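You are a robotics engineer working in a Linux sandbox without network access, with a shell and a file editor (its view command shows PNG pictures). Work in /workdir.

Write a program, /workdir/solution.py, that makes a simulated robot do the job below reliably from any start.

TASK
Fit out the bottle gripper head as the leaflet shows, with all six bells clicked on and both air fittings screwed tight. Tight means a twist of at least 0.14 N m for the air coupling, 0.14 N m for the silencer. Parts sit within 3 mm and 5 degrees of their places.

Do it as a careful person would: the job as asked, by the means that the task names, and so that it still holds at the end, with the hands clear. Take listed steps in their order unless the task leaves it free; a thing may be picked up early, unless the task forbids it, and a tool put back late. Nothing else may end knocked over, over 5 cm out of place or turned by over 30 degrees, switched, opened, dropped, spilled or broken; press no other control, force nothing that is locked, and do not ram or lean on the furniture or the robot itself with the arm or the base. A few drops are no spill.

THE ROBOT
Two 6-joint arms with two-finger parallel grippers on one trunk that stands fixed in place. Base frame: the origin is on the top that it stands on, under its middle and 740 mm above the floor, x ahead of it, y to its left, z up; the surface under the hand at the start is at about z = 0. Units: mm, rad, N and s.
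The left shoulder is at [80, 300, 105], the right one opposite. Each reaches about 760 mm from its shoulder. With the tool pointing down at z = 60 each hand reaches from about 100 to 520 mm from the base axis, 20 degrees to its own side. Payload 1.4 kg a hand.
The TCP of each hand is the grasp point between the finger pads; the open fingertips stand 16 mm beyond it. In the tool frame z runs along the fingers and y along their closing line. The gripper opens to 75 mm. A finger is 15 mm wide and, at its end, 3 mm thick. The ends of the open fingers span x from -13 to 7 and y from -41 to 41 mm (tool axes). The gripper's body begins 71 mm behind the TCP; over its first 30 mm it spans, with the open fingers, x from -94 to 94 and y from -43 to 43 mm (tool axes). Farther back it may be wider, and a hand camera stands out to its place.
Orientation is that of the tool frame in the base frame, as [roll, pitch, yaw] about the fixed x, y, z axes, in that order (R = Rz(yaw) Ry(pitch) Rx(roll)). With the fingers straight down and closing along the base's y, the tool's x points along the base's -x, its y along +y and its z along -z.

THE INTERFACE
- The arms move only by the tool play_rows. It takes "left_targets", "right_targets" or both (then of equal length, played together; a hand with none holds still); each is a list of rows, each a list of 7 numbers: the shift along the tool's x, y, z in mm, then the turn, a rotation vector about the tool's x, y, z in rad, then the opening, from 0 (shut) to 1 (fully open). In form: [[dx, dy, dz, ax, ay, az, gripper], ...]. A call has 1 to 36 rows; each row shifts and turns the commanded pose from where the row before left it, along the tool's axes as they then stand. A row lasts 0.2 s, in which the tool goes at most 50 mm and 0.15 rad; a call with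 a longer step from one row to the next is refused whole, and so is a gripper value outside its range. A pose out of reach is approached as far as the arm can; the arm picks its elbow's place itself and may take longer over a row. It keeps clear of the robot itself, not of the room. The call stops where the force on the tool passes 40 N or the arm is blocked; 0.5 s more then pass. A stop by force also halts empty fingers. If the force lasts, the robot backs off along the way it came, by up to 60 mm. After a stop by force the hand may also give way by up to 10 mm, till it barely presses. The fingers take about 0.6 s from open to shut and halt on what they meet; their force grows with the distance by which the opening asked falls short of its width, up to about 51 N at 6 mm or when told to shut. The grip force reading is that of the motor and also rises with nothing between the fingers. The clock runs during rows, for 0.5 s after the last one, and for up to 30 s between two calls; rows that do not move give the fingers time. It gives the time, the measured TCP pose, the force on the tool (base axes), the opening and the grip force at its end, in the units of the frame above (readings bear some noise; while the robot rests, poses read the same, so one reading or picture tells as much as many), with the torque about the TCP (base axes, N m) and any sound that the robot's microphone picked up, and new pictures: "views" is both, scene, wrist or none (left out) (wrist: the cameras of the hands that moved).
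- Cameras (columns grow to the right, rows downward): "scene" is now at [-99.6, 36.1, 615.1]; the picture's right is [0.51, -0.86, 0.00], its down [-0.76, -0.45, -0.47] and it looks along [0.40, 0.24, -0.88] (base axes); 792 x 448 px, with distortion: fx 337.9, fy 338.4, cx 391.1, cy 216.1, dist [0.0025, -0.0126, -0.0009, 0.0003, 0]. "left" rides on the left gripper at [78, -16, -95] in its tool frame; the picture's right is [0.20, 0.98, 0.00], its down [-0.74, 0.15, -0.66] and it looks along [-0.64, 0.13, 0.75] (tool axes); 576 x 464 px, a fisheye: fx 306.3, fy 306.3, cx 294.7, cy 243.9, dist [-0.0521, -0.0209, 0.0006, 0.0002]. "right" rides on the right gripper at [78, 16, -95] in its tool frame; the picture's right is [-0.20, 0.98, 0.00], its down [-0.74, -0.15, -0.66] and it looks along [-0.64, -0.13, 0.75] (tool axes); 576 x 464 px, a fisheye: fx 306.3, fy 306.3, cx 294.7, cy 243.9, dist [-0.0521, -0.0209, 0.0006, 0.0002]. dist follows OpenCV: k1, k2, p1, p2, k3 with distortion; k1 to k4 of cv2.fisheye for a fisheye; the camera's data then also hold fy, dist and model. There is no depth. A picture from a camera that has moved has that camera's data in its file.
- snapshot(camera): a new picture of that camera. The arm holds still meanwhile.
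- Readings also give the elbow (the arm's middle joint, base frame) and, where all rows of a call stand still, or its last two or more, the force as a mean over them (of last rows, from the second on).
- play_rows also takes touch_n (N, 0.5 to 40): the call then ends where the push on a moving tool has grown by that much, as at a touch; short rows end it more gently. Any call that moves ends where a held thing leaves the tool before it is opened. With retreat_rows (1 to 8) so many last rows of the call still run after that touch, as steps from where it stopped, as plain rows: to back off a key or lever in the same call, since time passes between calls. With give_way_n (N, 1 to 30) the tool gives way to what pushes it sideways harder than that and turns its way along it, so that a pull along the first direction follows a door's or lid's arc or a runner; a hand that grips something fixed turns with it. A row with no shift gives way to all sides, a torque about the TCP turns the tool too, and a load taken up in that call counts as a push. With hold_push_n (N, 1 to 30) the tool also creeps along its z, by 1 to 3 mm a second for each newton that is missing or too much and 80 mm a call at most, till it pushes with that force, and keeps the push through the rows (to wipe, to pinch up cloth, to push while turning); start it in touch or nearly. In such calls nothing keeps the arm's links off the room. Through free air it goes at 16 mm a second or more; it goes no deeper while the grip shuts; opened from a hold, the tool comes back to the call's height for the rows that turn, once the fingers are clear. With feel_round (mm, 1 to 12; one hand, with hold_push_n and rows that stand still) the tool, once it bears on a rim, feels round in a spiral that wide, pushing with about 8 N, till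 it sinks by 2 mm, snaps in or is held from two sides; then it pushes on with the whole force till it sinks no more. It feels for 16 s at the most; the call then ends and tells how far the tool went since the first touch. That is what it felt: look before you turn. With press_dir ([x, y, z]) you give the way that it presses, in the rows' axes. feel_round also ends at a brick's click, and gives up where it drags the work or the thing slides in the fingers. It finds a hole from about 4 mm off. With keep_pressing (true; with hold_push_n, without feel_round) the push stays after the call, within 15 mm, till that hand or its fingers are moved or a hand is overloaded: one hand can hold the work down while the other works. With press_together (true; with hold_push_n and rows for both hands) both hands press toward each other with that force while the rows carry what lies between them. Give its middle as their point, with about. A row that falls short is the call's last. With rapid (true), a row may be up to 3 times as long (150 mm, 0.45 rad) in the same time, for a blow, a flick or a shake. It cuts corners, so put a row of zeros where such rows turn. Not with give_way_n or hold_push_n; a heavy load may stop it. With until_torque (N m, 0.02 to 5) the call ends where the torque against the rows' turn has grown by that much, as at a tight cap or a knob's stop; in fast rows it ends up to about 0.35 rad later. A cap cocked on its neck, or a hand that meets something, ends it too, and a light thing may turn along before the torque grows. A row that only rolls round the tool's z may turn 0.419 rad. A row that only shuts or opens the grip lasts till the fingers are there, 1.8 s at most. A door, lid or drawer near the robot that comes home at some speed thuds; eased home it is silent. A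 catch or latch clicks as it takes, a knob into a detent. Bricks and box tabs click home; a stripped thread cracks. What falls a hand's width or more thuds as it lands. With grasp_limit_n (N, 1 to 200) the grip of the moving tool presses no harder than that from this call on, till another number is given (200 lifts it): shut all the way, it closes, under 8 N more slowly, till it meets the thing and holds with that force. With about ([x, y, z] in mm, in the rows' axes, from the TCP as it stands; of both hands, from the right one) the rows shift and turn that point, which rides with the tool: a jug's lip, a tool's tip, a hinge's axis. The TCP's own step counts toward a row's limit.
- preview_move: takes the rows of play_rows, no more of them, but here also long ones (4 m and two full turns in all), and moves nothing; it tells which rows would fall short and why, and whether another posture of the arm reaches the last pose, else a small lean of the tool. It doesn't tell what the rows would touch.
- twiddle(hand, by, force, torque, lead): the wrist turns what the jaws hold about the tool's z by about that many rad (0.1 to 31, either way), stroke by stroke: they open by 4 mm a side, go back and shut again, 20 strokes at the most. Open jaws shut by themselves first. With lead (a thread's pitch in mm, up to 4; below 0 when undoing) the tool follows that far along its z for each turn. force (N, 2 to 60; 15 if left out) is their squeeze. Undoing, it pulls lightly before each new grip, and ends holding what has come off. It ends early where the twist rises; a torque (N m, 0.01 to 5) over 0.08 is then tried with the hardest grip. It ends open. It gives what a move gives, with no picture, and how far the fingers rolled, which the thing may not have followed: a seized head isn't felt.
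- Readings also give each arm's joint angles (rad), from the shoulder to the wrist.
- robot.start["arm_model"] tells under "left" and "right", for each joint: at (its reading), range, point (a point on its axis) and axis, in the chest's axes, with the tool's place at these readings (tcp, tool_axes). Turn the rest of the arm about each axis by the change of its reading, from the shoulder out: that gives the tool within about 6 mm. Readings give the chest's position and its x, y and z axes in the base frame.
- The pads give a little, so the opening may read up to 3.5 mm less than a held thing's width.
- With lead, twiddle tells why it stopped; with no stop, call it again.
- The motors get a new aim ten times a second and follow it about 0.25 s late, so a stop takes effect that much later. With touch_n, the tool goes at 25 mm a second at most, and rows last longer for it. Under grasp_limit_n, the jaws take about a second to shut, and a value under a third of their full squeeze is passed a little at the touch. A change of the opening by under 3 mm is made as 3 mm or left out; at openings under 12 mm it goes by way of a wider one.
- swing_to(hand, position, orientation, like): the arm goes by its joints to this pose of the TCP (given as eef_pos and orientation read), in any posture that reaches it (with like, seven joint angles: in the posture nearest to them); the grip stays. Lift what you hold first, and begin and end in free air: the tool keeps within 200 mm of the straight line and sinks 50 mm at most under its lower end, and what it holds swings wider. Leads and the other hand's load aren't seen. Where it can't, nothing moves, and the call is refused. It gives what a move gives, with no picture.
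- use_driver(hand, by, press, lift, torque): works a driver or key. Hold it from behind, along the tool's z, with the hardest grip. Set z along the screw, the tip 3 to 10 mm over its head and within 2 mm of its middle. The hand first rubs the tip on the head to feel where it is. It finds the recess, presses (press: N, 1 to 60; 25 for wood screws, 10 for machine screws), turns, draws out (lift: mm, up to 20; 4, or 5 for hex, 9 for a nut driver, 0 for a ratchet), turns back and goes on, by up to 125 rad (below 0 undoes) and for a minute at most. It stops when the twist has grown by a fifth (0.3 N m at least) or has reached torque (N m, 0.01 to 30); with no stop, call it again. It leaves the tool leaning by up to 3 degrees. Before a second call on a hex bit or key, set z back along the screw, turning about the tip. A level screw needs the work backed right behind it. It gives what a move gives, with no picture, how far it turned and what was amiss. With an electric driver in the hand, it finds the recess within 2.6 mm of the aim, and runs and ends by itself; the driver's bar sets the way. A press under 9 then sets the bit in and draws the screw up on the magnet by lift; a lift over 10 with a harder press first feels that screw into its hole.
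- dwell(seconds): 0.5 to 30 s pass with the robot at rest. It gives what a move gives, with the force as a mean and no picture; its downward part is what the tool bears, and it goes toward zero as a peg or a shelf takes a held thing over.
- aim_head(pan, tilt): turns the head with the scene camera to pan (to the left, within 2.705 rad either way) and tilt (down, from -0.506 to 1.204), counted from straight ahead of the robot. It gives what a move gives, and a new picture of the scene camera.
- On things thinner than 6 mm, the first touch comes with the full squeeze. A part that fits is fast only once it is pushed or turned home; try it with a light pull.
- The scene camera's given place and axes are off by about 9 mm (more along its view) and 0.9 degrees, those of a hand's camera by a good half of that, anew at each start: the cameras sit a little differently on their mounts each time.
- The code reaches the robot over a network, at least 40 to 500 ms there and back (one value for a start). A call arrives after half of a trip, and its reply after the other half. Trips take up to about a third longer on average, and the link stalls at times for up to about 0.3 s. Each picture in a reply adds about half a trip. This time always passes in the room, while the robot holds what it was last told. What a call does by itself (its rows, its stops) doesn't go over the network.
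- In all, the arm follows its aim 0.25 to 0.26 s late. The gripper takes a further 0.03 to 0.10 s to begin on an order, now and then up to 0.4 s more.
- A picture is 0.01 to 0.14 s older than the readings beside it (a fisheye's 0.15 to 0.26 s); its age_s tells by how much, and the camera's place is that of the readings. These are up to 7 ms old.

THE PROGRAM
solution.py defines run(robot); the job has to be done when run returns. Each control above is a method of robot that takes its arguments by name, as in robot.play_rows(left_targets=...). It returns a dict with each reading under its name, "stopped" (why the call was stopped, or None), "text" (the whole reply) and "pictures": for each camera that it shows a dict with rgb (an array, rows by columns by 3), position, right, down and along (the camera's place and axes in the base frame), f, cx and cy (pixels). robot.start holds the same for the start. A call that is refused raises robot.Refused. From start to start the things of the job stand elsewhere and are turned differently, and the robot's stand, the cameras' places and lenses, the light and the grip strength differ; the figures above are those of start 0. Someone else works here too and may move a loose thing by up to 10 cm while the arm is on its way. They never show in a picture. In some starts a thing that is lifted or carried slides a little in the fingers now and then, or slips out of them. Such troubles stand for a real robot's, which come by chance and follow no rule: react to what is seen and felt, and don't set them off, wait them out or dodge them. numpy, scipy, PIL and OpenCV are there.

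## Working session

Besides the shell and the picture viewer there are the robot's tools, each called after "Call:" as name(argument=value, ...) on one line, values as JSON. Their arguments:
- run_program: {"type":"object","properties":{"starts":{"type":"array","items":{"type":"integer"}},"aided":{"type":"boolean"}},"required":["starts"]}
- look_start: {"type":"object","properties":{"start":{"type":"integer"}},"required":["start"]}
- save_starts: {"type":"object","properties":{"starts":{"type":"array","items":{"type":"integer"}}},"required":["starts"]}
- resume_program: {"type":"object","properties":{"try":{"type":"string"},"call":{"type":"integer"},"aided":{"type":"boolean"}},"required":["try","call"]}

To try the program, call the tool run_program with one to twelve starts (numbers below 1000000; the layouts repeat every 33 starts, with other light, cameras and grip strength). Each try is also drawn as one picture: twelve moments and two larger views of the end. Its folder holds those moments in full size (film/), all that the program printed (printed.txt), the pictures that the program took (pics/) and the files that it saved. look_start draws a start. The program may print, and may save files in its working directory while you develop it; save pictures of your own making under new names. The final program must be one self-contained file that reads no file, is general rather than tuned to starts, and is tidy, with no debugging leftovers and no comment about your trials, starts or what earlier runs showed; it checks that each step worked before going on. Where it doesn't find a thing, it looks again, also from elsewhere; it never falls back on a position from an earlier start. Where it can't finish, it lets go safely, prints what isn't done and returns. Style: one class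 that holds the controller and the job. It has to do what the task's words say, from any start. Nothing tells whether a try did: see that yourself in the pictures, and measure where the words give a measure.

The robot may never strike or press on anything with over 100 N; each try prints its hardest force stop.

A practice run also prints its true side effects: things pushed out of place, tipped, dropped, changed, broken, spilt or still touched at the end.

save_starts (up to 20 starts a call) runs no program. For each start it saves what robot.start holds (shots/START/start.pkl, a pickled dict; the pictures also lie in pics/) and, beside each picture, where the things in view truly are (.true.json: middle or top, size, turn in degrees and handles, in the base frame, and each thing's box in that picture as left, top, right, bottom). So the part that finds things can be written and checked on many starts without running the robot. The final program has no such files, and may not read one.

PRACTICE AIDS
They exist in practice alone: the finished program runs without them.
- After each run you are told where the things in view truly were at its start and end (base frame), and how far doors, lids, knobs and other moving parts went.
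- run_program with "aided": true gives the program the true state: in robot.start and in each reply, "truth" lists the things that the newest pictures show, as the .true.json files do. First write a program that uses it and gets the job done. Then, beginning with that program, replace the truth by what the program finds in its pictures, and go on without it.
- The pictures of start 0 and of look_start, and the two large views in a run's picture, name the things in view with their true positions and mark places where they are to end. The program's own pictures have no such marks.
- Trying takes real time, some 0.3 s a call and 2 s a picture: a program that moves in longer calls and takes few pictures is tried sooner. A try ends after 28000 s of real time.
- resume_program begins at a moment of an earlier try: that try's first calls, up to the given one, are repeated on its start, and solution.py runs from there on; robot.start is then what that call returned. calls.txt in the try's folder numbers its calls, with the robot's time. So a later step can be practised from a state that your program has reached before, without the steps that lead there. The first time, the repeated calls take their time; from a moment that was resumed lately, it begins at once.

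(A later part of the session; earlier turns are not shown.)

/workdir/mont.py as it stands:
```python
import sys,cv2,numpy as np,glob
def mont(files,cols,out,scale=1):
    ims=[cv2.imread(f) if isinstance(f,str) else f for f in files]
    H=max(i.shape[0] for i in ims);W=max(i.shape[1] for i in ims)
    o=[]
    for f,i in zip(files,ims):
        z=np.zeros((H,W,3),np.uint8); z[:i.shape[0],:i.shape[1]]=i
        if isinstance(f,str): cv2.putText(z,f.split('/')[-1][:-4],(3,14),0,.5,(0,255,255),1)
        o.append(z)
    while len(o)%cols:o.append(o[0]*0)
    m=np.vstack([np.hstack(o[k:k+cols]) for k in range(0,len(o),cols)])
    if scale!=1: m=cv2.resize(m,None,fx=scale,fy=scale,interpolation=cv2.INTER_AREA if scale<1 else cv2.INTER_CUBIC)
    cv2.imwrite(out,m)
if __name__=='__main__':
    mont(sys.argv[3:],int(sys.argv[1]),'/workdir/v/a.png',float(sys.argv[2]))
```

```bash
cd /workdir && cat src/c_vision.py && cat core.py && cat lib0.py
```

```text
# ---------------------------------------------------------------- pictures


def develop(picture):
    """A picture with its lens, white-balanced and split into the channels that edges are sought in."""
    rgb = picture["rgb"].astype(np.float32)
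    view = Record(focal=np.array([picture["f"], picture.get("fy", picture["f"])]), fields={},
                  centre=np.array([picture["cx"], picture["cy"]]), dist=np.array(picture["dist"], float),
                  fisheye=picture["model"] == "fisheye", pose=pose(picture["position"]))
    u, _, vt = np.linalg.svd(np.column_stack([picture["right"], picture["down"], picture["along"]]))
    view.pose[:3, :3] = u @ vt
    rows, columns = np.indices(rgb.shape[:2])
    view.lit = np.zeros(rgb.shape[:2], bool)
    view.lit[3:-3, 3:-3] = True
    if view.fisheye:
        view.lit &= np.hypot(columns - view.centre[0], rows - view.centre[1]) < 0.98 * view.focal[0]
    sample = rgb[view.lit][::7]
    sample = sample[(sample.min(1) > 50) & (sample.max(1) < 245)]
    view.rgb = rgb / np.median(sample / sample.mean(1, keepdims=True), 0) * (150 / np.median(sample))
    r, g, b = cv2.split(cv2.GaussianBlur(view.rgb, (0, 0), 0.6))
    grey = (r + g + b) / 3
    view.channels = [grey, b - (r + g) / 2, r - (g + b) / 2, (r + g) / 2 - b, g - (r + b) / 2, -grey]
    view.free = view.lit.copy()
    return view


def project(view, P):
    """Pixels of points in the camera's frame."""
    k = view.dist
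    if view.fisheye:
        r = np.hypot(P[..., 0], P[..., 1]) + 1e-9
        t = np.minimum(np.arctan2(r, P[..., 2]), 1.35)
        scale = t * (1 + t ** 2 * (k[0] + t ** 2 * (k[1] + t ** 2 * (k[2] + t ** 2 * k[3])))) / r
        return P[..., :2] * scale[..., None] * view.focal + view.centre
    z = np.maximum(P[..., 2], 1e-3)
    x, y = np.clip(P[..., 0] / z, -1.7, 1.7), np.clip(P[..., 1] / z, -1.2, 1.2)
    r2 = x * x + y * y
    d = 1 + r2 * (k[0] + r2 * (k[1] + r2 * k[4]))
    return np.stack([x * d + 2 * k[2] * x * y + k[3] * (r2 + 2 * x * x),
                     y * d + k[2] * (r2 + 2 * y * y) + 2 * k[3] * x * y], -1) * view.focal + view.centre


def pixels(view, points):
    """Pixels of points in the base frame."""
    return project(view, carry(inverse(view.pose), points))


def ground(view, uv, z):
    """The points at height z that pixels show; NaN for those above the horizon."""
    K = np.array([[view.focal[0], 0, view.centre[0]], [0, view.focal[1], view.centre[1]], [0, 0, 1]])
    undistort = cv2.fisheye.undistortPoints if view.fisheye else cv2.undistortPoints
    flat = undistort(np.array(uv, float).reshape(-1, 1, 2), K, view.dist).reshape(-1, 2)
    rays = np.column_stack([flat, np.ones(len(flat))]) @ view.pose[:3, :3].T
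    eye = view.pose[:3, 3]
    return eye + rays * ((z - eye[2]) / np.where(rays[:, 2] < -0.05, rays[:, 2], np.nan))[:, None]


def lookup(mask, uv):
    """A mask's values at pixels; False outside the picture."""
    i = np.rint(np.nan_to_num(uv, nan=-1)).astype(int)
    inside = (i >= 0).all(-1) & (i < mask.shape[::-1]).all(-1)
    return inside & mask[i[..., 1] * inside, i[..., 0] * inside]


def cover(mask, uv, border=0):
    """Clears the convex hull of some pixels in a mask."""
    hull = cv2.convexHull(np.rint(uv).astype(np.int32))
    cv2.fillConvexPoly(mask.view(np.uint8), hull, 0)
    if border:
        cv2.polylines(mask.view(np.uint8), [hull], True, 0, 2 * border)


def colour_masks(view):
    hue, saturation, value = cv2.split(cv2.cvtColor(cv2.GaussianBlur(view.rgb, (0, 0), 0.7) / 255, cv2.COLOR_RGB2HSV))
    vivid = view.free & (value * saturation > 0.07)
    return {"pin": vivid & (hue > 205) & (hue < 240) & (saturation > 0.5),
            "sleeve": vivid & ((hue < 17) | (hue > 350)) & (saturation > 0.55),
            "bell": vivid & (hue > 35) & (hue < 60) & (saturation > 0.6),
            "coupling": vivid & (hue > 110) & (hue < 170) & (saturation > 0.4),
            "silencer": vivid & (hue > 18) & (hue < 35) & (saturation > 0.4)}


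def blobs(mask, least):
    """Centre and area of a mask's patches."""
    count, _, stats, centres = cv2.connectedComponentsWithStats(mask.astype(np.uint8))
    return [(centres[i], stats[i, 4]) for i in range(1, count) if stats[i, 4] >= least]


# ---------------------------------------------------------------- fitting outlines


def crossed(points, eye, tubes, beyond=False):
    """Which tubes (x, y, r, bore, z0, z1) lie on each point's line of sight, in front or also beyond."""
    (px, py, pz), (dx, dy, dz) = points.T[..., None], (eye - points).T[..., None]
    dz = np.where(abs(dz) < 1e-6, 1e-6, dz)
    ta, tb = (tubes[:, 4] + 0.15 - pz) / dz, (tubes[:, 5] - 0.15 - pz) / dz
    t0, t1 = np.maximum(np.minimum(ta, tb), -3 if beyond else 0), np.minimum(np.maximum(ta, tb), 1)
    ox, oy = px - tubes[:, 0], py - tubes[:, 1]
    nearest = np.clip(-(ox * dx + oy * dy) / (dx * dx + dy * dy + 1e-9), t0, np.maximum(t0, t1))
    least, first, last = (np.hypot(ox + t * dx, oy + t * dy) for t in (nearest, t0, t1))
    return (t1 > t0) & (least < tubes[:, 2] - 0.15) & (beyond | (np.maximum(first, last) > tubes[:, 3] + 0.15))


def line_edges(a, b, outward, colour, step):
    """Edge points along a line, as rows of: point, tangent, outward direction, colour."""
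    a, b = np.array(a, float), np.array(b, float)
    count = int(np.linalg.norm(b - a) / step) + 1
    t = (np.arange(count)[:, None] + 0.5) / count
    return np.column_stack([a + t * (b - a), np.tile([*unit(b - a), *outward, colour], (count, 1))])


def outline(bodies, eye, step=3.0, lines=(), screens=()):
    """The edge points of upright (solid, place) pairs that show from eye; screens only hide things."""
    rows = [line_edges(a, b, (0, 0, 1), BRIGHTNESS, 2 * step) for a, b in lines]
    for body, place in bodies:
        for colour, rings in ((body.colour, body.rings), (BRIGHTNESS, body.inner)):
            for r, z in rings:
                a = np.linspace(0, 2 * np.pi, max(10, int(2 * np.pi * r / step)), endpoint=False)
                out = np.column_stack([np.cos(a), np.sin(a), 0 * a])
                rows.append(np.column_stack([place + r * out + [0, 0, z], np.cross([0, 0, 1], out), out, 0 * a + colour]))
        e = eye - place
        for r0, z0, r1, z1 in body.walls:
            cosine = (r0 + (r1 - r0) / (z1 - z0) * (e[2] - z0)) / (np.hypot(e[0], e[1]) + 1e-9)
            for sign in (1, -1) if abs(cosine) < 0.9 else ():
                a = np.arctan2(e[1], e[0]) + sign * np.arccos(cosine)
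                out = np.array([np.cos(a), np.sin(a), 0])
                rows.append(line_edges(place + r0 * out + [0, 0, z0], place + r1 * out + [0, 0, z1], out, body.colour, step))
    tubes = np.array([(p[0], p[1], r, bore, z0 + p[2], z1 + p[2], body.colour)
                      for body, p in [*bodies, *screens] for r, bore, z0, z1 in body.tubes])
    edges = np.vstack(rows)
    edges = edges[~crossed(edges[:, :3], eye, tubes).any(1)]
    same = (tubes[:, 6] == edges[:, 9:]) & (edges[:, 9:] != BRIGHTNESS)
    return edges[~(crossed(edges[:, :3], eye, tubes, True) & same).any(1)]


def part_model(kind):
    return lambda eye: outline([(body, np.zeros(3)) for body in SHAPE[kind]], eye, 2.0)


def finger_model(width):
    """The outline of the fingertips, in the tool's frame."""
    rows = []
    for s in (1, -1):
        back, heel, tip, corner, knee, root = (FINGERTIP + [0, width / 2, 0]) * [1, s, 1]
        rows += [line_edges(a, b, outward, DARK, step) for a, b, outward, step in (
            (back, heel, (0, -s, 0.3), 1.6), (heel, tip, (0, -s, 0.3), 1.3), (tip, corner, (0, 0, 1), 0.45),
            (corner, knee, (0, s, 0), 1.4), (knee, root, (0, s, 0), 3.0))]
    return lambda eye: np.vstack(rows)


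def imaged(view, model, T):
    """A model's edge points at pose T in the camera: pixels, normals, colours, pixels per twist."""
    edges = model(inverse(T)[:3, 3])
    P = carry(T, edges[:, :3])
    uv = project(view, P)
    shown = lookup(view.free, uv) & (P[:, 2] > 10)
    edges, P, uv = edges[shown], P[shown], uv[shown]
    D = np.stack([project(view, P + 0.01 * axis) - uv for axis in T[:3, :3].T], -1) / 0.01
    tangent = np.einsum("nij,nj->ni", D, edges[:, 3:6])
    normal = unit(tangent[:, ::-1] * [1, -1])
    normal[np.einsum("ni,nij,nj->n", normal, D, edges[:, 6:9]) < 0] *= -1
    return uv, normal, edges[:, 9].astype(int), np.concatenate([D, np.cross(edges[:, None, :3], D)], -1)


def nearest_edges(view, uv, normal, colour, reach):
    """Distance along each normal to the likeliest edge within reach, and that edge's strength."""
    steps = np.arange(-reach - 1, reach + 1.01, 0.5)
    grid = (uv[:, None] + normal[:, None] * steps[:, None]).astype(np.float32)
    profile = np.zeros(grid.shape[:2], np.float32)
    for c in np.unique(colour):
        profile[colour == c] = cv2.remap(view.channels[c], grid[colour == c], None, cv2.INTER_CUBIC,
                                         borderMode=cv2.BORDER_REPLICATE)
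    fall = profile[:, :-2] - profile[:, 2:]
    fall[colour == BRIGHTNESS] = abs(fall[colour == BRIGHTNESS])
    a, b, c, steps = fall[:, :-2], fall[:, 1:-1], fall[:, 2:], steps[2:-2]
    merit = ((b >= a) & (b > c) & (b > 2.5)) * np.sqrt(abs(b)) * np.exp(-0.7 * (steps / reach) ** 2)
    best = np.arange(len(uv)), merit.argmax(1)
    a, b, c = a[best], b[best], c[best]
    found = merit[best] > 0
    return (steps[best[1]] + 0.25 * (a - c) / np.minimum(a - 2 * b + c, -1e-6)) * found, b * found


def refine(view, model, guess, covariance, start=None, reaches=(4, 2.5, 1.5, 1.5)):
    """Pulls a model's pose in the camera onto the edges nearby, held back by the guess's covariance."""
    T, stiffness = guess if start is None else start, inverse(covariance)
    for reach in reaches:
        uv, normal, colour, J = imaged(view, model, T)
        if len(uv) < 12:
            return None
        gap, strength = nearest_edges(view, uv, normal, colour, reach)
        J = np.einsum("ni,nij->nj", normal, J)
        back, x = twist(inverse(T) @ guess), np.zeros(6)
        for share in (1, 0.6, 0.4, 0.3):
            weight = np.minimum(strength / 12, 1) / (1 + ((gap - J @ x) / max(0.5, reach * share)) ** 2) ** 2
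            information = J.T @ (J * weight[:, None])
            x = np.linalg.solve(information + stiffness, J.T @ (weight * gap) + stiffness @ back)
        T = T @ untwist(x)
    hits = (strength > 4) & (abs(gap - J @ x) < 0.8)
    off = twist(inverse(guess) @ T)
    return Record(pose=T, information=information, pull=stiffness @ off, surprise=np.sqrt(off @ stiffness @ off),
                  score=hits.mean(), count=len(uv), uv=uv, hits=hits)


def edge_field(view, colour, blur):
    """Blurred edge directions of a channel as complex numbers; doubled in angle for brightness."""
    if (colour, blur) not in view.fields:
        gx, gy = (cv2.Sobel(view.channels[colour], -1, *order) / -8 for order in ((1, 0), (0, 1)))
        size = np.hypot(gx, gy) + 1e-6
        field = ((gx + 1j * gy) / size) ** (2 if colour == BRIGHTNESS else 1) * size ** 2 / (size ** 2 + 25) * view.lit
        view.fields[colour, blur] = (cv2.GaussianBlur(field.real, (0, 0), blur)
                                     + 1j * cv2.GaussianBlur(field.imag, (0, 0), blur)) * np.hypot(1, blur / 1.5)
    return view.fields[colour, blur]


def agreement(view, uv, normal, colour, blur):
    """How well sets of edge points (sets, points, 2) lie on edges that run their way."""
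    rows, columns = view.lit.shape
    index = np.clip(uv[..., 1] + 0.5, 0, rows - 1).astype(int) * columns + np.clip(uv[..., 0] + 0.5, 0, columns - 1).astype(int)
    total = np.zeros(len(uv))
    for c in np.unique(colour):
        own = colour == c
        turn = (normal[own] @ [1, -1j]) ** (2 if c == BRIGHTNESS else 1)
        total += (edge_field(view, c, blur).ravel()[index[:, own]] @ turn.astype(np.complex64)).real
    return total / len(colour)


def locate(view, model, guess, covariance):
    """Finds a model's pose in the camera anywhere within the guess's covariance."""
    uv, normal, colour, J = imaged(view, model, guess)
    if len(uv) < 12:
        return None
    random = np.random.default_rng(0)
    few = random.permutation(len(uv))[:260]
    uv, normal, colour = uv[few], normal[few], colour[few]
    root = np.linalg.cholesky(covariance)
    _, sizes, axes = np.linalg.svd((J[few] @ root).reshape(-1, 6) / np.sqrt(len(few)), full_matrices=False)
    basis = root @ axes.T
    shifts = (J[few] @ basis).reshape(-1, 6).T.astype(np.float32)
    tries = random.normal(size=(int(np.clip(np.prod(1 + sizes / 1.2) * 30, 200, 16000)), 6)) * np.where(sizes > 1.5, 1.3, 0.3)
    for blur, keep in ((3.5, 40), (2.5, 30), (1.5, 20), (1.0, 12)):
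        merit = np.concatenate([agreement(view, uv + (batch @ shifts).reshape(len(batch), -1, 2), normal, colour, blur)
                                for batch in np.array_split(tries, len(tries) // 2000 + 1)])
        merit -= 0.003 * (tries ** 2).sum(1)
        leaders = []
        for x in tries[np.argsort(-merit)[:600]]:
            if len(leaders) < keep and (not leaders or np.linalg.norm((leaders - x) * sizes, axis=1).min() > blur):
                leaders.append(x)
        jitter = random.normal(size=(60, 1, 6)) * np.minimum(0.45 * blur / (sizes + 1e-6), 0.6)
        tries = np.vstack([leaders, (leaders + jitter).reshape(-1, 6)])
    fits = [refine(view, model, guess, covariance, guess @ untwist(basis @ x)) for x in leaders[:3 if sizes[0] > 4 else 1]]
    return max(filter(None, fits), key=lambda fit: fit.score - 0.002 * fit.surprise ** 2, default=None)


def plate_model(stages=(0,) * 6, fitted=(), step=3.5):
    """The plate's edges when each socket holds so many of pin, sleeve and bell."""
    bodies, screens = [], []
    for place, stage in zip(SOCKETS, stages):
        bodies += [(SHAPE["bell"][0], place + [0, 0, PLATE_TOP])] if stage == 3 else [(SOCKET, place)]
        bodies += [(AIR_HOLE, place + [0, -11, 0])] * (stage == 0)
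        screens += [(SHAPE[kind][0], place + [0, 0, z]) for kind, z in (("pin", PLATE_TOP), ("sleeve", 38))[:stage]]
    for kind, place in PORTS.items():
        bodies += [(PORT[kind], place)] + [(STUD, place)] * (kind not in fitted)
        screens += [(body, place + [0, 0, PORT_TOP]) for body in SHAPE[kind] if kind in fitted]
    corners = [(a * PLATE_HALF[0], b * PLATE_HALF[1], PLATE_TOP) for a, b in ((1, 1), (1, -1), (-1, -1), (-1, 1))]
    return lambda eye: outline(bodies, eye, step, list(zip(corners, corners[1:] + corners[:1])), screens)


def find_plate(view):
    """The plate in a scene picture: tries every turn about each green patch."""
    model, to_camera, trials = plate_model(), inverse(view.pose), []
    nudges = np.array([(u, v) for u in range(-4, 5, 2) for v in range(-4, 5, 2)])[:, None]
    for centre, _ in blobs(colour_masks(view)["coupling"], 25):
        port = ground(view, centre, PORT_TOP)[0] * [1, 1, 0]
        if not np.linalg.norm(port) < 800:
            continue
        for yaw in np.radians(np.arange(-90, 91, 2.0)):
            T = to_camera @ hinge(2, yaw, port) @ pose(-PORTS["coupling"])
            uv, normal, colour, _ = imaged(view, model, T)
            if len(uv) > 300:
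                trials.append((agreement(view, uv + nudges, normal, colour, 1.5).max(), T))
    trials.sort(key=lambda trial: -trial[0])
    fits = [locate(view, model, T, spread([7, 7, 7], [0.7, 0.7, 1.5])) for _, T in trials[:3]]
    return max(filter(None, fits), key=lambda fit: fit.score, default=None)


import glob as _g
for _f in ('a_head','b_geom','c_vision'): exec(compile(open(f'/workdir/src/{_f}.py').read(),_f,'exec'))
import pickle,json,time
from mont import mont
np.set_printoptions(precision=2,suppress=True,linewidth=170)
def draw(v,fits,k=2,crop=None):
    im=cv2.resize(np.clip(v.rgb,0,255).astype(np.uint8)[:,:,::-1],None,fx=k,fy=k,interpolation=cv2.INTER_CUBIC)
    for f in fits:
        if f is None: continue
        for u,h in zip(f.uv,f.hits):
            u=np.rint((u+.5)*k-.5).astype(int); cv2.circle(im,tuple(u.tolist()),1 if k>1.5 else 0,(0,255,0) if h else (255,0,255),-1)
    if crop: im=im[int(crop[1]*k):int(crop[3]*k),int(crop[0]*k):int(crop[2]*k)]
    return im
import numpy as np, pickle, cv2
from scipy.spatial.transform import Rotation as Rot
np.set_printoptions(precision=2,suppress=True,linewidth=170)
SIDE={'left':1,'right':-1}
LO=np.array([-2.583,-1.536,0.035,-1.536,0.035,-2.059]); HI=np.array([3.019,2.059,3.054,1.536,3.107,2.059])
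def rotv(v): return Rot.from_rotvec(v).as_matrix()
def vec(R): return Rot.from_matrix(R).as_rotvec()
def Rx(a): c,s=np.cos(a),np.sin(a); return np.array([[1,0,0],[0,c,-s],[0,s,c]])
def Ry(a): c,s=np.cos(a),np.sin(a); return np.array([[c,0,s],[0,1,0],[-s,0,c]])
def Rz(a): c,s=np.cos(a),np.sin(a); return np.array([[c,-s,0],[s,c,0],[0,0,1]])
def wrap(a): return (a+np.pi)%(2*np.pi)-np.pi
def fk(h,q):
    s=SIDE[h]
    R=Rz(-s*q[0]); p=np.array([60,300*s,105.])+R@[20,0,0]
    R=R@Ry(q[1]); p=p+R@[0,0,264]
    R=R@Ry(q[2]); p=p+R@[-60,0,245]
    R=R@Ry(q[3]); p=p+R@[0,0,74]
    R=R@Rx(-s*(q[4]-np.pi/2))@Rz(-s*q[5])
    return p+R@[44,0,166.3],R
def ik(h,p,R):
    s=SIDE[h]
    w=p-R@[44,0,166.3]-[60,300*s,105.]
    th=np.arctan2(w[1],w[0]); A=Rz(-th)@R
    b=-np.arcsin(np.clip(A[1,2],-1,1)); psi=np.arctan2(A[0,2],A[2,2])%(2*np.pi)
    C=(Ry(psi)@Rx(b)).T@A; roll=np.arctan2(C[1,0],C[0,0])
    r=np.hypot(w[0],w[1])-20-74*np.sin(psi); z=w[2]-74*np.cos(psi)
    L2=np.hypot(245,60); c=(r*r+z*z-264**2-L2**2)/(2*264*L2)
    if abs(c)>=1: return None
    e=np.arccos(c); q2=np.arctan2(r,z)-np.arctan2(L2*np.sin(e),264+L2*np.cos(e)); q3=e+np.arctan2(60,245)
    return np.array([-s*th,q2,q3,psi-q2-q3,np.pi/2-s*b,-s*roll])
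def margin(h,p,R):
    q=ik(h,p,R)
    return -1 if q is None else min((q-LO).min(),(HI-q).min())
def tool(yaw,lean=0,side=0): return Rz(yaw)@Ry(np.pi-lean)@Rx(side)
class Dev:
    def __init__(s,robot):
        s.r=robot; s.last=robot.start; s.log=[]
        s.cmd={h:s.pose(h) for h in SIDE}; s.g={h:s.last[h+'_width']/75 for h in SIDE}
    def pose(s,h): return np.array(s.last[h+'_eef_pos']),Rot.from_euler('xyz',s.last[h+'_orientation']).as_matrix()
    def q(s,h): return np.delete(s.last[h+'_joint angles'],2)
    def rows(s,h,rows,**k):
        s.last=s.r.play_rows(**{h+'_targets':[[float(x) for x in r] for r in rows]},**k)
        p,R=s.cmd[h]
        for r in rows: p=p+R@r[:3]; R=R@rotv(r[3:6])
        s.cmd[h]=(p,R); s.g[h]=rows[-1][6]
        if s.last['stopped']: print('STOPPED',s.last['stopped'])
        return s.last
    def go(s,h,p1,R1,g=None,step=30,rest=1,**k):
        p0,R0=s.cmd[h]; g=min(1,s.g[h]) if g is None else g; p1=np.array(p1,float)
        v=vec(R0.T@R1); n=int(max(1,np.ceil(np.linalg.norm(p1-p0)/step),np.ceil(np.linalg.norm(v)/.13)))
        rows=[list((R0@rotv(v*i/n)).T@(p1-p0)/n)+list(v/n)+[g] for i in range(n)]+[[0]*6+[g]]*rest
        while len(rows)>36: s.rows(h,rows[:36]); rows=rows[36:]
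        return s.rows(h,rows,**k)
    def rep(s,h,tag=''):
        p,R=s.pose(h); pc,Rc=s.cmd[h]
        print(tag,h,'t',s.last['time'],'p',p,'err',p-pc,np.degrees(vec(R@Rc.T)),'F',s.last[h+'_wrist_force'],'T',s.last[h+'_torque'],'w',s.last[h+'_width'],s.last[h+'_finger_force'],'q',s.q(h))
    def shot(s,h,tag=''):
        r=s.r.snapshot(camera=h)
        s.log.append(dict(tag=tag,cam=h,read={k:v for k,v in s.last.items() if k not in('pictures',)},pic=r['pictures'][h],truth=r.get('truth'),cmd=dict(s.cmd)))
        return r['pictures'][h]
    def save(s): pickle.dump(s.log,open('log.pkl','wb'))
```

```bash
cd /workdir && cat t5.py && cat t9.py && cat e3.py && cat e2.py && ls runs/* | head -50
```

```text
from t4 import *
from mont import mont
X={'left':np.r_[np.radians([0.26,0.69,-0.66,-0.26,1.37,-0.98]),0.73,3.32,4.92,np.radians([-0.12,0.1,-0.06]),np.radians([0,0.04,0.1,0.24,0.88,0]),-1.66,-2.65,-2.31,np.radians([-0.12,-1.32,-0.01])],
'right':np.r_[np.radians([0.68,0.31,-0.79,0.81,2.67,-3.48]),1.82,3.4,-6.13,np.radians([-0.54,0.44,-0.23]),np.radians([0,0.03,0.19,0.12,0.46,0]),3.49,4.86,-3.38,np.radians([0.21,-1.09,0.03])]}
def true(h,l):
    x=X[h]; q=np.delete(l['read'][h+'_joint angles'],2); p,R=fk(h,q+x[:6]+x[12:18]*grav(h,q)); B=rotv(x[21:24]); b=np.array([60,300*SIDE[h],105])
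    return B@(p-b)+b+x[18:21],B@R
L=pickle.load(open('runs/006_start5/log.pkl','rb'))
o=[]
for i,l in enumerate(L[:8]):
    if l['cam']!='right' or i==5: continue
    v=View(l['pic']); p0,R0=np.array(l['read']['right_eef_pos']),Rot.from_euler('xyz',l['read']['right_orientation']).as_matrix()
    p,R=true('right',l); v.c=p+R@(R0.T@(v.c-p0)+X['right'][6:9]); v.R=R@rotv(X['right'][9:12])@R0.T@v.R
    p,R=true('left',l); A,Z=np.meshgrid(np.arange(-130,130,.5),np.arange(-300,40,.5))
    P=np.stack([A,0*A,Z] if l['tag']=='side' else [0*A-(60 if l['tag']=='back' else 0),A,Z],-1)@R.T+p
    im=cv2.remap((np.clip(v.im/255,0,1)**.6*255).astype(np.uint8)[:,:,::-1],v.proj(P).astype(np.float32),None,cv2.INTER_CUBIC)
    for a in range(-120,130,20):
        for z in range(-280,40,20): cv2.circle(im,((a+130)*2,(z+300)*2),2 if a and z else 3,(0,0,255) if a%100 and z%100 else (0,255,0),-1)
    o.append(im); print(l['tag'],R.T@(v.c-p))
mont(o,4,'v/a.png',.9)
from core import *
from scipy.optimize import least_squares
P=pickle.load(open('plates.pkl','rb'))
def view(i):
    s=pickle.load(open(f'shots/{i}/start.pkl','rb')); v=develop(s['pictures']['scene']); T,sc,C=P[i]
    x=twist(T); Tf=hinge(2,x[5],[x[0],x[1],0]); v.pose=inverse(T)@C; return v,Tf
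v,_=view(11)
uv=np.array([(419,32),(1241,32),(1197,612),(491,606)])/4+[160,0]-.4
def corners(x): return carry(hinge(2,x[2],[x[0],x[1],x[6]])@hinge(1,x[3]),[(0,x[4],x[5]),(0,-x[4],x[5]),(0,-x[4],0),(0,x[4],0)])
o=least_squares(lambda x:np.r_[(pixels(v,corners(x))-uv).ravel(),(x[6]-1)],[240,0,0,.3,210,300,0]); print(o.x,o.fun); x=o.x
C=[(0,x[4],x[5]),(0,-x[4],x[5]),(0,-x[4],0),(0,x[4],0)]
E=np.vstack([line_edges(C[k],C[k-1],np.add(C[k],C[k-1])/2-[0,0,150],BRIGHTNESS,5) for k in range(4)])@np.eye(10)
E[:,:3]=carry(hinge(1,x[3]),E[:,:3]); E[:,3:6]=carry(hinge(1,x[3]),E[:,3:6])
ims=[]
for i in P:
    v,Tf=view(i); g=inverse(v.pose)@pose([x[0],x[1],0])
    f=locate(v,lambda eye:E,g,spread([25,35,1.5],[.3,1,5])); y=twist(v.pose@f.pose)
    print(i,round(f.score,2),y[:3].round(0),np.degrees(y[3:]).round(1),end=' || ' if i%2 else '\n')
    if i in (0,3,7,13,21,26): ims.append(draw(v,[f],1))
mont(ims,2,'v/a.png')
def run(robot):
    d=Dev(robot)
    def at(h,p,yaw,lean,side=0,g=None):
        R=tool(yaw,lean,side)
        print(h,p,margin(h,np.array(p,float),R))
        d.go(h,p,R,g=g,rest=2); d.rep(h)
    at('left',[330,200,150],-.3,.1); at('right',[330,-200,200],.3,.5)
    at('left',[300,100,140],0,0)
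    at('right',[300,-100,220],1.3,.7)
    d.shot('right','side'); d.shot('scene','side')
    at('left',[300,100,140],0,0,g=.3); d.shot('right','side')
    at('left',[280,100,140],-1.57,0,g=1); d.shot('right','back'); d.shot('scene')
    at('left',[280,100,140],-1.57,0,g=.3); d.shot('right','back')
    at('left',[280,100,140],0,0,g=1); at('left',[280,100,140],1.2,0,g=1); d.shot('right','front'); d.shot('scene')
    at('left',[280,200,160],0,0.2,g=1); at('right',[330,-200,200],.3,.5)
    for h in SIDE:
        at(h,[300,330*SIDE[h],120],.2*SIDE[h],0,g=1)
        for g in (1,.85,.7,.5,.35,.17,0):
            d.rows(h,[[0]*6+[g]]*4); d.shot(h,'finger')
    d.save()
def run(robot):
    d=Dev(robot); h='right'
    def at(h,p,yaw,lean,side=0,tag='',g=None):
        R=tool(yaw,lean,side)
        if margin(h,np.array(p,float),R)<0.02: print('skip',p,yaw,lean); return
        d.go(h,p,R,g=g,rest=2); d.shot(h,tag)
    at(h,[445,-307,90],0,.2,tag='pin'); at(h,[445,-307,45],0,.2,tag='pin'); at(h,[440,-307,60],0,.7,tag='pin');at(h,[440,-307,110],0,.3,tag='pin')
    at(h,[330,-441,100],-.4,0,tag='sleeve'); at(h,[330,-441,50],-.4,0,tag='sleeve');at(h,[380,-462,60],-.4,0,tag='sleeve'); at(h,[320,-437,60],-.4,.7,tag='sleeve')
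    at(h,[330,-400,150],-.4,.2)
    h='left'
    at(h,[463,381,110],.2,.2,tag='bell'); at(h,[463,381,70],.2,.1,tag='bell'); at(h,[520,393,85],.2,.2,tag='bell'); at(h,[450,378,80],.2,.7,tag='bell')
    at(h,[400,290,120],0,.2); at(h,[410,260,45],0,0,tag='coup'); at(h,[400,260,140],0,.2)
    rng=np.random.default_rng(0)
    for h in ('left','right'):
        s=SIDE[h]; n=0
        while n<22:
            p=np.array([rng.uniform(260,400),40+s*rng.uniform(-60,170),rng.uniform(125,200)])
            yaw=np.arctan2(p[1]-300*s,p[0]-60)+rng.uniform(-1.3,1.3); lean=rng.uniform(-.1,.4)
            if margin(h,p,tool(yaw,lean))<.05: continue
            n+=1; at(h,p,yaw,lean,tag='plate')
        at(h,[330,300*s,170],0,.2)
    d.shot('scene')
    at('right',[330,-60,200],0.7,.5); at('left',[330,150,200],-1.2,.9,tag='hand'); d.shot('right','hand'); d.shot('scene')
    d.save()
runs/002_start1:
pics

runs/004_start5:
calls.txt
film
film.png
log.pkl
pics
printed.txt
solution.py

runs/005_start5:
calls.txt
film
film.png
log.pkl
pics
printed.txt
solution.py

runs/006_start5:
calls.txt
film
film.png
log.pkl
pics
printed.txt
solution.py
```

Call:
look_start(start=5)

```text
time: 0.0
left_eef_pos: [398.2, 297.3, 133.1]
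left_orientation: [-3.136, 0.004, -3.136]
left_wrist_force: [-0.1, -0.1, 0.0]
left_torque: [0.02, -0.01, 0.03]
left_width: 75.0
left_finger_force: 0.0
left_joint angles: [0.003, 0.435, 0.0, 1.26, 1.443, 1.566, 0.01]
left_elbow: [191.1, 298.9, 343.9]
right_eef_pos: [399.3, -297.3, 131.1]
right_orientation: [3.136, 0.005, 3.135]
right_wrist_force: [-0.8, -0.1, -0.7]
right_torque: [-0.02, -0.02, 0.0]
right_width: 75.0
right_finger_force: 0.0
right_joint angles: [0.003, 0.435, 0.0, 1.269, 1.433, 1.566, 0.01]
right_elbow: [191.0, -299.1, 344.0]
chest position: [0.1, 0.1, 104.9]
chest axes: [[1.0, 0.0, 0.0], [0.0, 1.0, 0.0], [0.0, 0.0, 1.0]]
head pan, tilt: [-0.033, 0.934]
pictures: runs/007_start5/pics/000_scene.png, runs/007_start5/pics/000_right.png, runs/007_start5/pics/000_left.png
```

View /workdir/runs/007_start5/pics/000_scene.png

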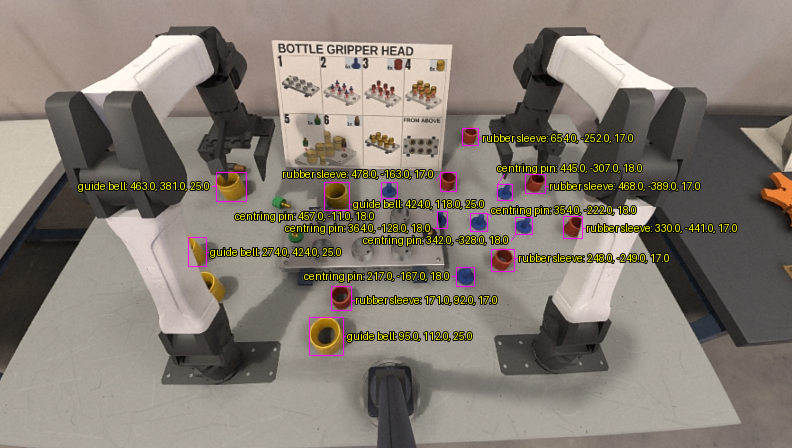

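```bash
cd /workdir && cat t4.py; cat mont.py; ls v; cat runs/006_start5/calls.txt | head -20
```

```text
from vis1 import *
from scipy.optimize import least_squares
L=pickle.load(open('/workdir/runs/005_start5/log.pkl','rb')); par,pose=pickle.load(open('par5.pkl','rb'))
def chain(h,q):
    s=SIDE[h]; o=[]
    p=np.array([60,300*s,105.]); o.append((p,np.array([0,0,-s])))
    R=Rz(-s*q[0]); p=p+R@[20,0,0]; o.append((p,R[:,1]))
    R=R@Ry(q[1]); p=p+R@[0,0,264]; o.append((p,R[:,1]))
    R=R@Ry(q[2]); p=p+R@[-60,0,245]; o.append((p,R[:,1]))
    R=R@Ry(q[3]); p=p+R@[0,0,74]; o.append((p,-s*R[:,0]))
    R=R@Rx(-s*(q[4]-np.pi/2)); o.append((p,-s*R[:,2]))
    R=R@Rz(-s*q[5]); return o,p+R@[44,0,166.3],R
def grav(h,q):
    o,p,R=chain(h,q); pts=[((o[1][0]+o[2][0])/2,1.3,1),((o[2][0]+o[3][0])/2,1.0,2),(o[3][0]*.3+o[4][0]*.7,.45,3),(o[4][0]+R[:,2]*15,.4,4),(o[4][0]+R[:,2]*80,.6,5)]
    return np.array([sum(np.cross((c-o[j][0])/1000,[0,0,-9.8*m])@o[j][1] for c,m,k in pts if k>=j) for j in range(6)])
if __name__=='__main__':
  for h in SIDE:
    D=[]
    for i,(R,t) in pose.items():
        l=L[i]
        if l['cam']!=h: continue
        v=View(l['pic']); p=np.array(l['read'][h+'_eef_pos']); Rt=Rot.from_euler('xyz',l['read'][h+'_orientation']).as_matrix()
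        q=np.delete(l['read'][h+'_joint angles'],2); pf,Rf=fk(h,q)
        D.append((q,Rt.T@(v.c-p),Rt.T@v.R,-R.T@t,R.T,grav(h,q),i,p-pf,ik(h,p,Rt)))
    print(np.std([d[1] for d in D],0),np.mean([d[1] for d in D],0),np.mean([d[7] for d in D],0),np.std([d[7] for d in D],0))
    cp=np.mean([d[1] for d in D],0); cR=Rot.from_matrix([d[2] for d in D]).mean().as_matrix()
    for mode in range(4):
        def rs(x):
            r=[]
            for q,_,_,c,Rc,g,i,_,qi in D:
                p,R=fk(h,qi+x[:6]+(mode>0)*x[12:18]*g+(mode>2)*(x[24:30]*np.sin(qi)+x[30:36]*np.cos(qi)))
                pc=p+R@(cp+x[6:9]); R2=R@rotv(x[9:12])@cR
                if mode>1: B=rotv(x[21:24]); pc=B@(pc-[60,300*SIDE[h],105])+[60,300*SIDE[h],105]+x[18:21]; R2=B@R2
                r+=list(pc-c)+list(vec(R2@Rc.T)*200)
            return np.r_[r,x[:6]/.1,x[6:9]/10,x[9:12]/.02,x[12:18]/.02,x[18:21]/6,x[21:24]/.02,x[24:]/.03]
        o=least_squares(rs,np.zeros(36),x_scale='jac'); r=o.fun[:-36].reshape(-1,6); x=o.x
        print(h,mode,'rms',np.sqrt((r**2).mean(0))*[1,1,1,.29,.29,.29],'\n  off',np.degrees(x[:6]),'cam',x[6:9],np.degrees(x[9:12]),'sag',np.degrees(x[12:18]),'base',x[18:21],np.degrees(x[21:24]),np.degrees(x[24:]) if mode>2 else '')
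import sys,cv2,numpy as np,glob
def mont(files,cols,out,scale=1):
    ims=[cv2.imread(f) if isinstance(f,str) else f for f in files]
    H=max(i.shape[0] for i in ims);W=max(i.shape[1] for i in ims)
    o=[]
    for f,i in zip(files,ims):
        z=np.zeros((H,W,3),np.uint8); z[:i.shape[0],:i.shape[1]]=i
        if isinstance(f,str): cv2.putText(z,f.split('/')[-1][:-4],(3,14),0,.5,(0,255,255),1)
        o.append(z)
    while len(o)%cols:o.append(o[0]*0)
    m=np.vstack([np.hstack(o[k:k+cols]) for k in range(0,len(o),cols)])
    if scale!=1: m=cv2.resize(m,None,fx=scale,fy=scale,interpolation=cv2.INTER_AREA if scale<1 else cv2.INTER_CUBIC)
    cv2.imwrite(out,m)
if __name__=='__main__':
    mont(sys.argv[3:],int(sys.argv[1]),'/workdir/v/a.png',float(sys.argv[2]))
a.png
b.png
dist.png
sheet0.png
sheet1.png
sheet2.png
sheet3.png
1 2.1 s play_rows
2 4.2 s play_rows
3 6.1 s play_rows
4 8.8 s play_rows
5 9.0 s snapshot
6 9.3 s snapshot
7 11.1 s play_rows
8 11.3 s snapshot
9 15.1 s play_rows
10 15.3 s snapshot
11 15.6 s snapshot
12 17.4 s play_rows
13 17.5 s snapshot
14 21.3 s play_rows
15 24.4 s play_rows
16 24.6 s snapshot
17 24.9 s snapshot
18 28.1 s play_rows
19 30.9 s play_rows
20 33.0 s play_rows
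```

```bash
cd /workdir && cat > q1.py <<'E'
from core import *
L=pickle.load(open('runs/005_start5/log.pkl','rb'))
print([(i,l['tag'],l['cam']) for i,l in enumerate(L) if l['tag']!='plate'])
ims=[L[i]['pic']['rgb'][:,:,::-1].copy() for i in (9,11,13,14,15,20)]
mont(ims,3,'v/a.png')
s=pickle.load(open('shots/11/start.pkl','rb'))
im=s['pictures']['scene']['rgb'][:,:,::-1]
cv2.imwrite('v/b.png',cv2.resize(im[0:170,255:480],None,fx=5,fy=5,interpolation=cv2.INTER_CUBIC))
print(L[9]['read'].keys()); print(L[9]['read']['text']); print({k:v for k,v in L[9]['pic'].items() if k!='rgb'})
E
python3 q1.py
```

```text
[(0, 'pin', 'right'), (1, 'pin', 'right'), (2, 'pin', 'right'), (3, 'pin', 'right'), (4, 'sleeve', 'right'), (5, 'sleeve', 'right'), (6, 'sleeve', 'right'), (7, 'sleeve', 'right'), (8, '', 'right'), (9, 'bell', 'left'), (10, 'bell', 'left'), (11, 'bell', 'left'), (12, 'bell', 'left'), (13, '', 'left'), (14, 'coup', 'left'), (15, '', 'left'), (38, '', 'left'), (61, '', 'right'), (62, '', 'scene'), (63, '', 'right'), (64, 'hand', 'left'), (65, 'hand', 'right'), (66, '', 'scene')]
dict_keys(['stopped', 'text', 'time', 'left_eef_pos', 'left_orientation', 'left_wrist_force', 'left_mean force', 'left_torque', 'left_width', 'left_finger_force', 'left_joint angles', 'left_elbow', 'right_eef_pos', 'right_orientation', 'right_wrist_force', 'right_mean force', 'right_torque', 'right_width', 'right_finger_force', 'right_joint angles', 'right_elbow', "left joints allow a turn about the tool's z of", 'chest position', 'chest axes', 'head pan, tilt', 'truth'])
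time: 21.2
left_eef_pos: [459.8, 381.9, 110.5]
left_orientation: [-3.142, 0.196, -2.941]
left_wrist_force: [2.2, 0.2, 0.1]
left_mean force: [-0.74, -0.05, -0.32]
left_torque: [-0.03, 0.0, -0.02]
left_width: 75.0
left_finger_force: 0.0
left_joint angles: [-0.201, 0.529, 0.0, 1.196, 1.222, 1.571, 0.0]
left_elbow: [210.0, 330.9, 332.9]
right_eef_pos: [329.4, -400.5, 149.3]
right_orientation: [3.138, 0.202, 2.743]
right_wrist_force: [-1.5, -0.1, -0.2]
right_mean force: [-0.81, -0.21, -0.51]
right_torque: [-0.02, -0.02, 0.0]
right_width: 75.0
right_finger_force: 0.1
right_joint angles: [-0.36, 0.042, 0.0, 1.67, 1.227, 1.576, 0.037]
right_elbow: [89.1, -311.0, 369.0]
left joints allow a turn about the tool's z of: [2.094, -2.094]
chest position: [0.1, 0.1, 104.9]
chest axes: [[1.0, 0.0, 0.0], [0.0, 1.0, 0.0], [0.0, 0.0, 1.0]]
head pan, tilt: [-0.033, 0.934]
{'position': array([370.6, 346.6, 189.6]), 'right': array([-0.39,  0.92, -0.04]), 'down': array([0.55, 0.27, 0.79]), 'along': array([ 0.74,  0.28, -0.61]), 'f': 306.3, 'cx': 294.7, 'cy': 243.9, 'fy': 306.3, 'dist': array([-0.05, -0.02,  0.  ,  0.  ]), 'model': 'fisheye', 'age_s': 0.198}
```

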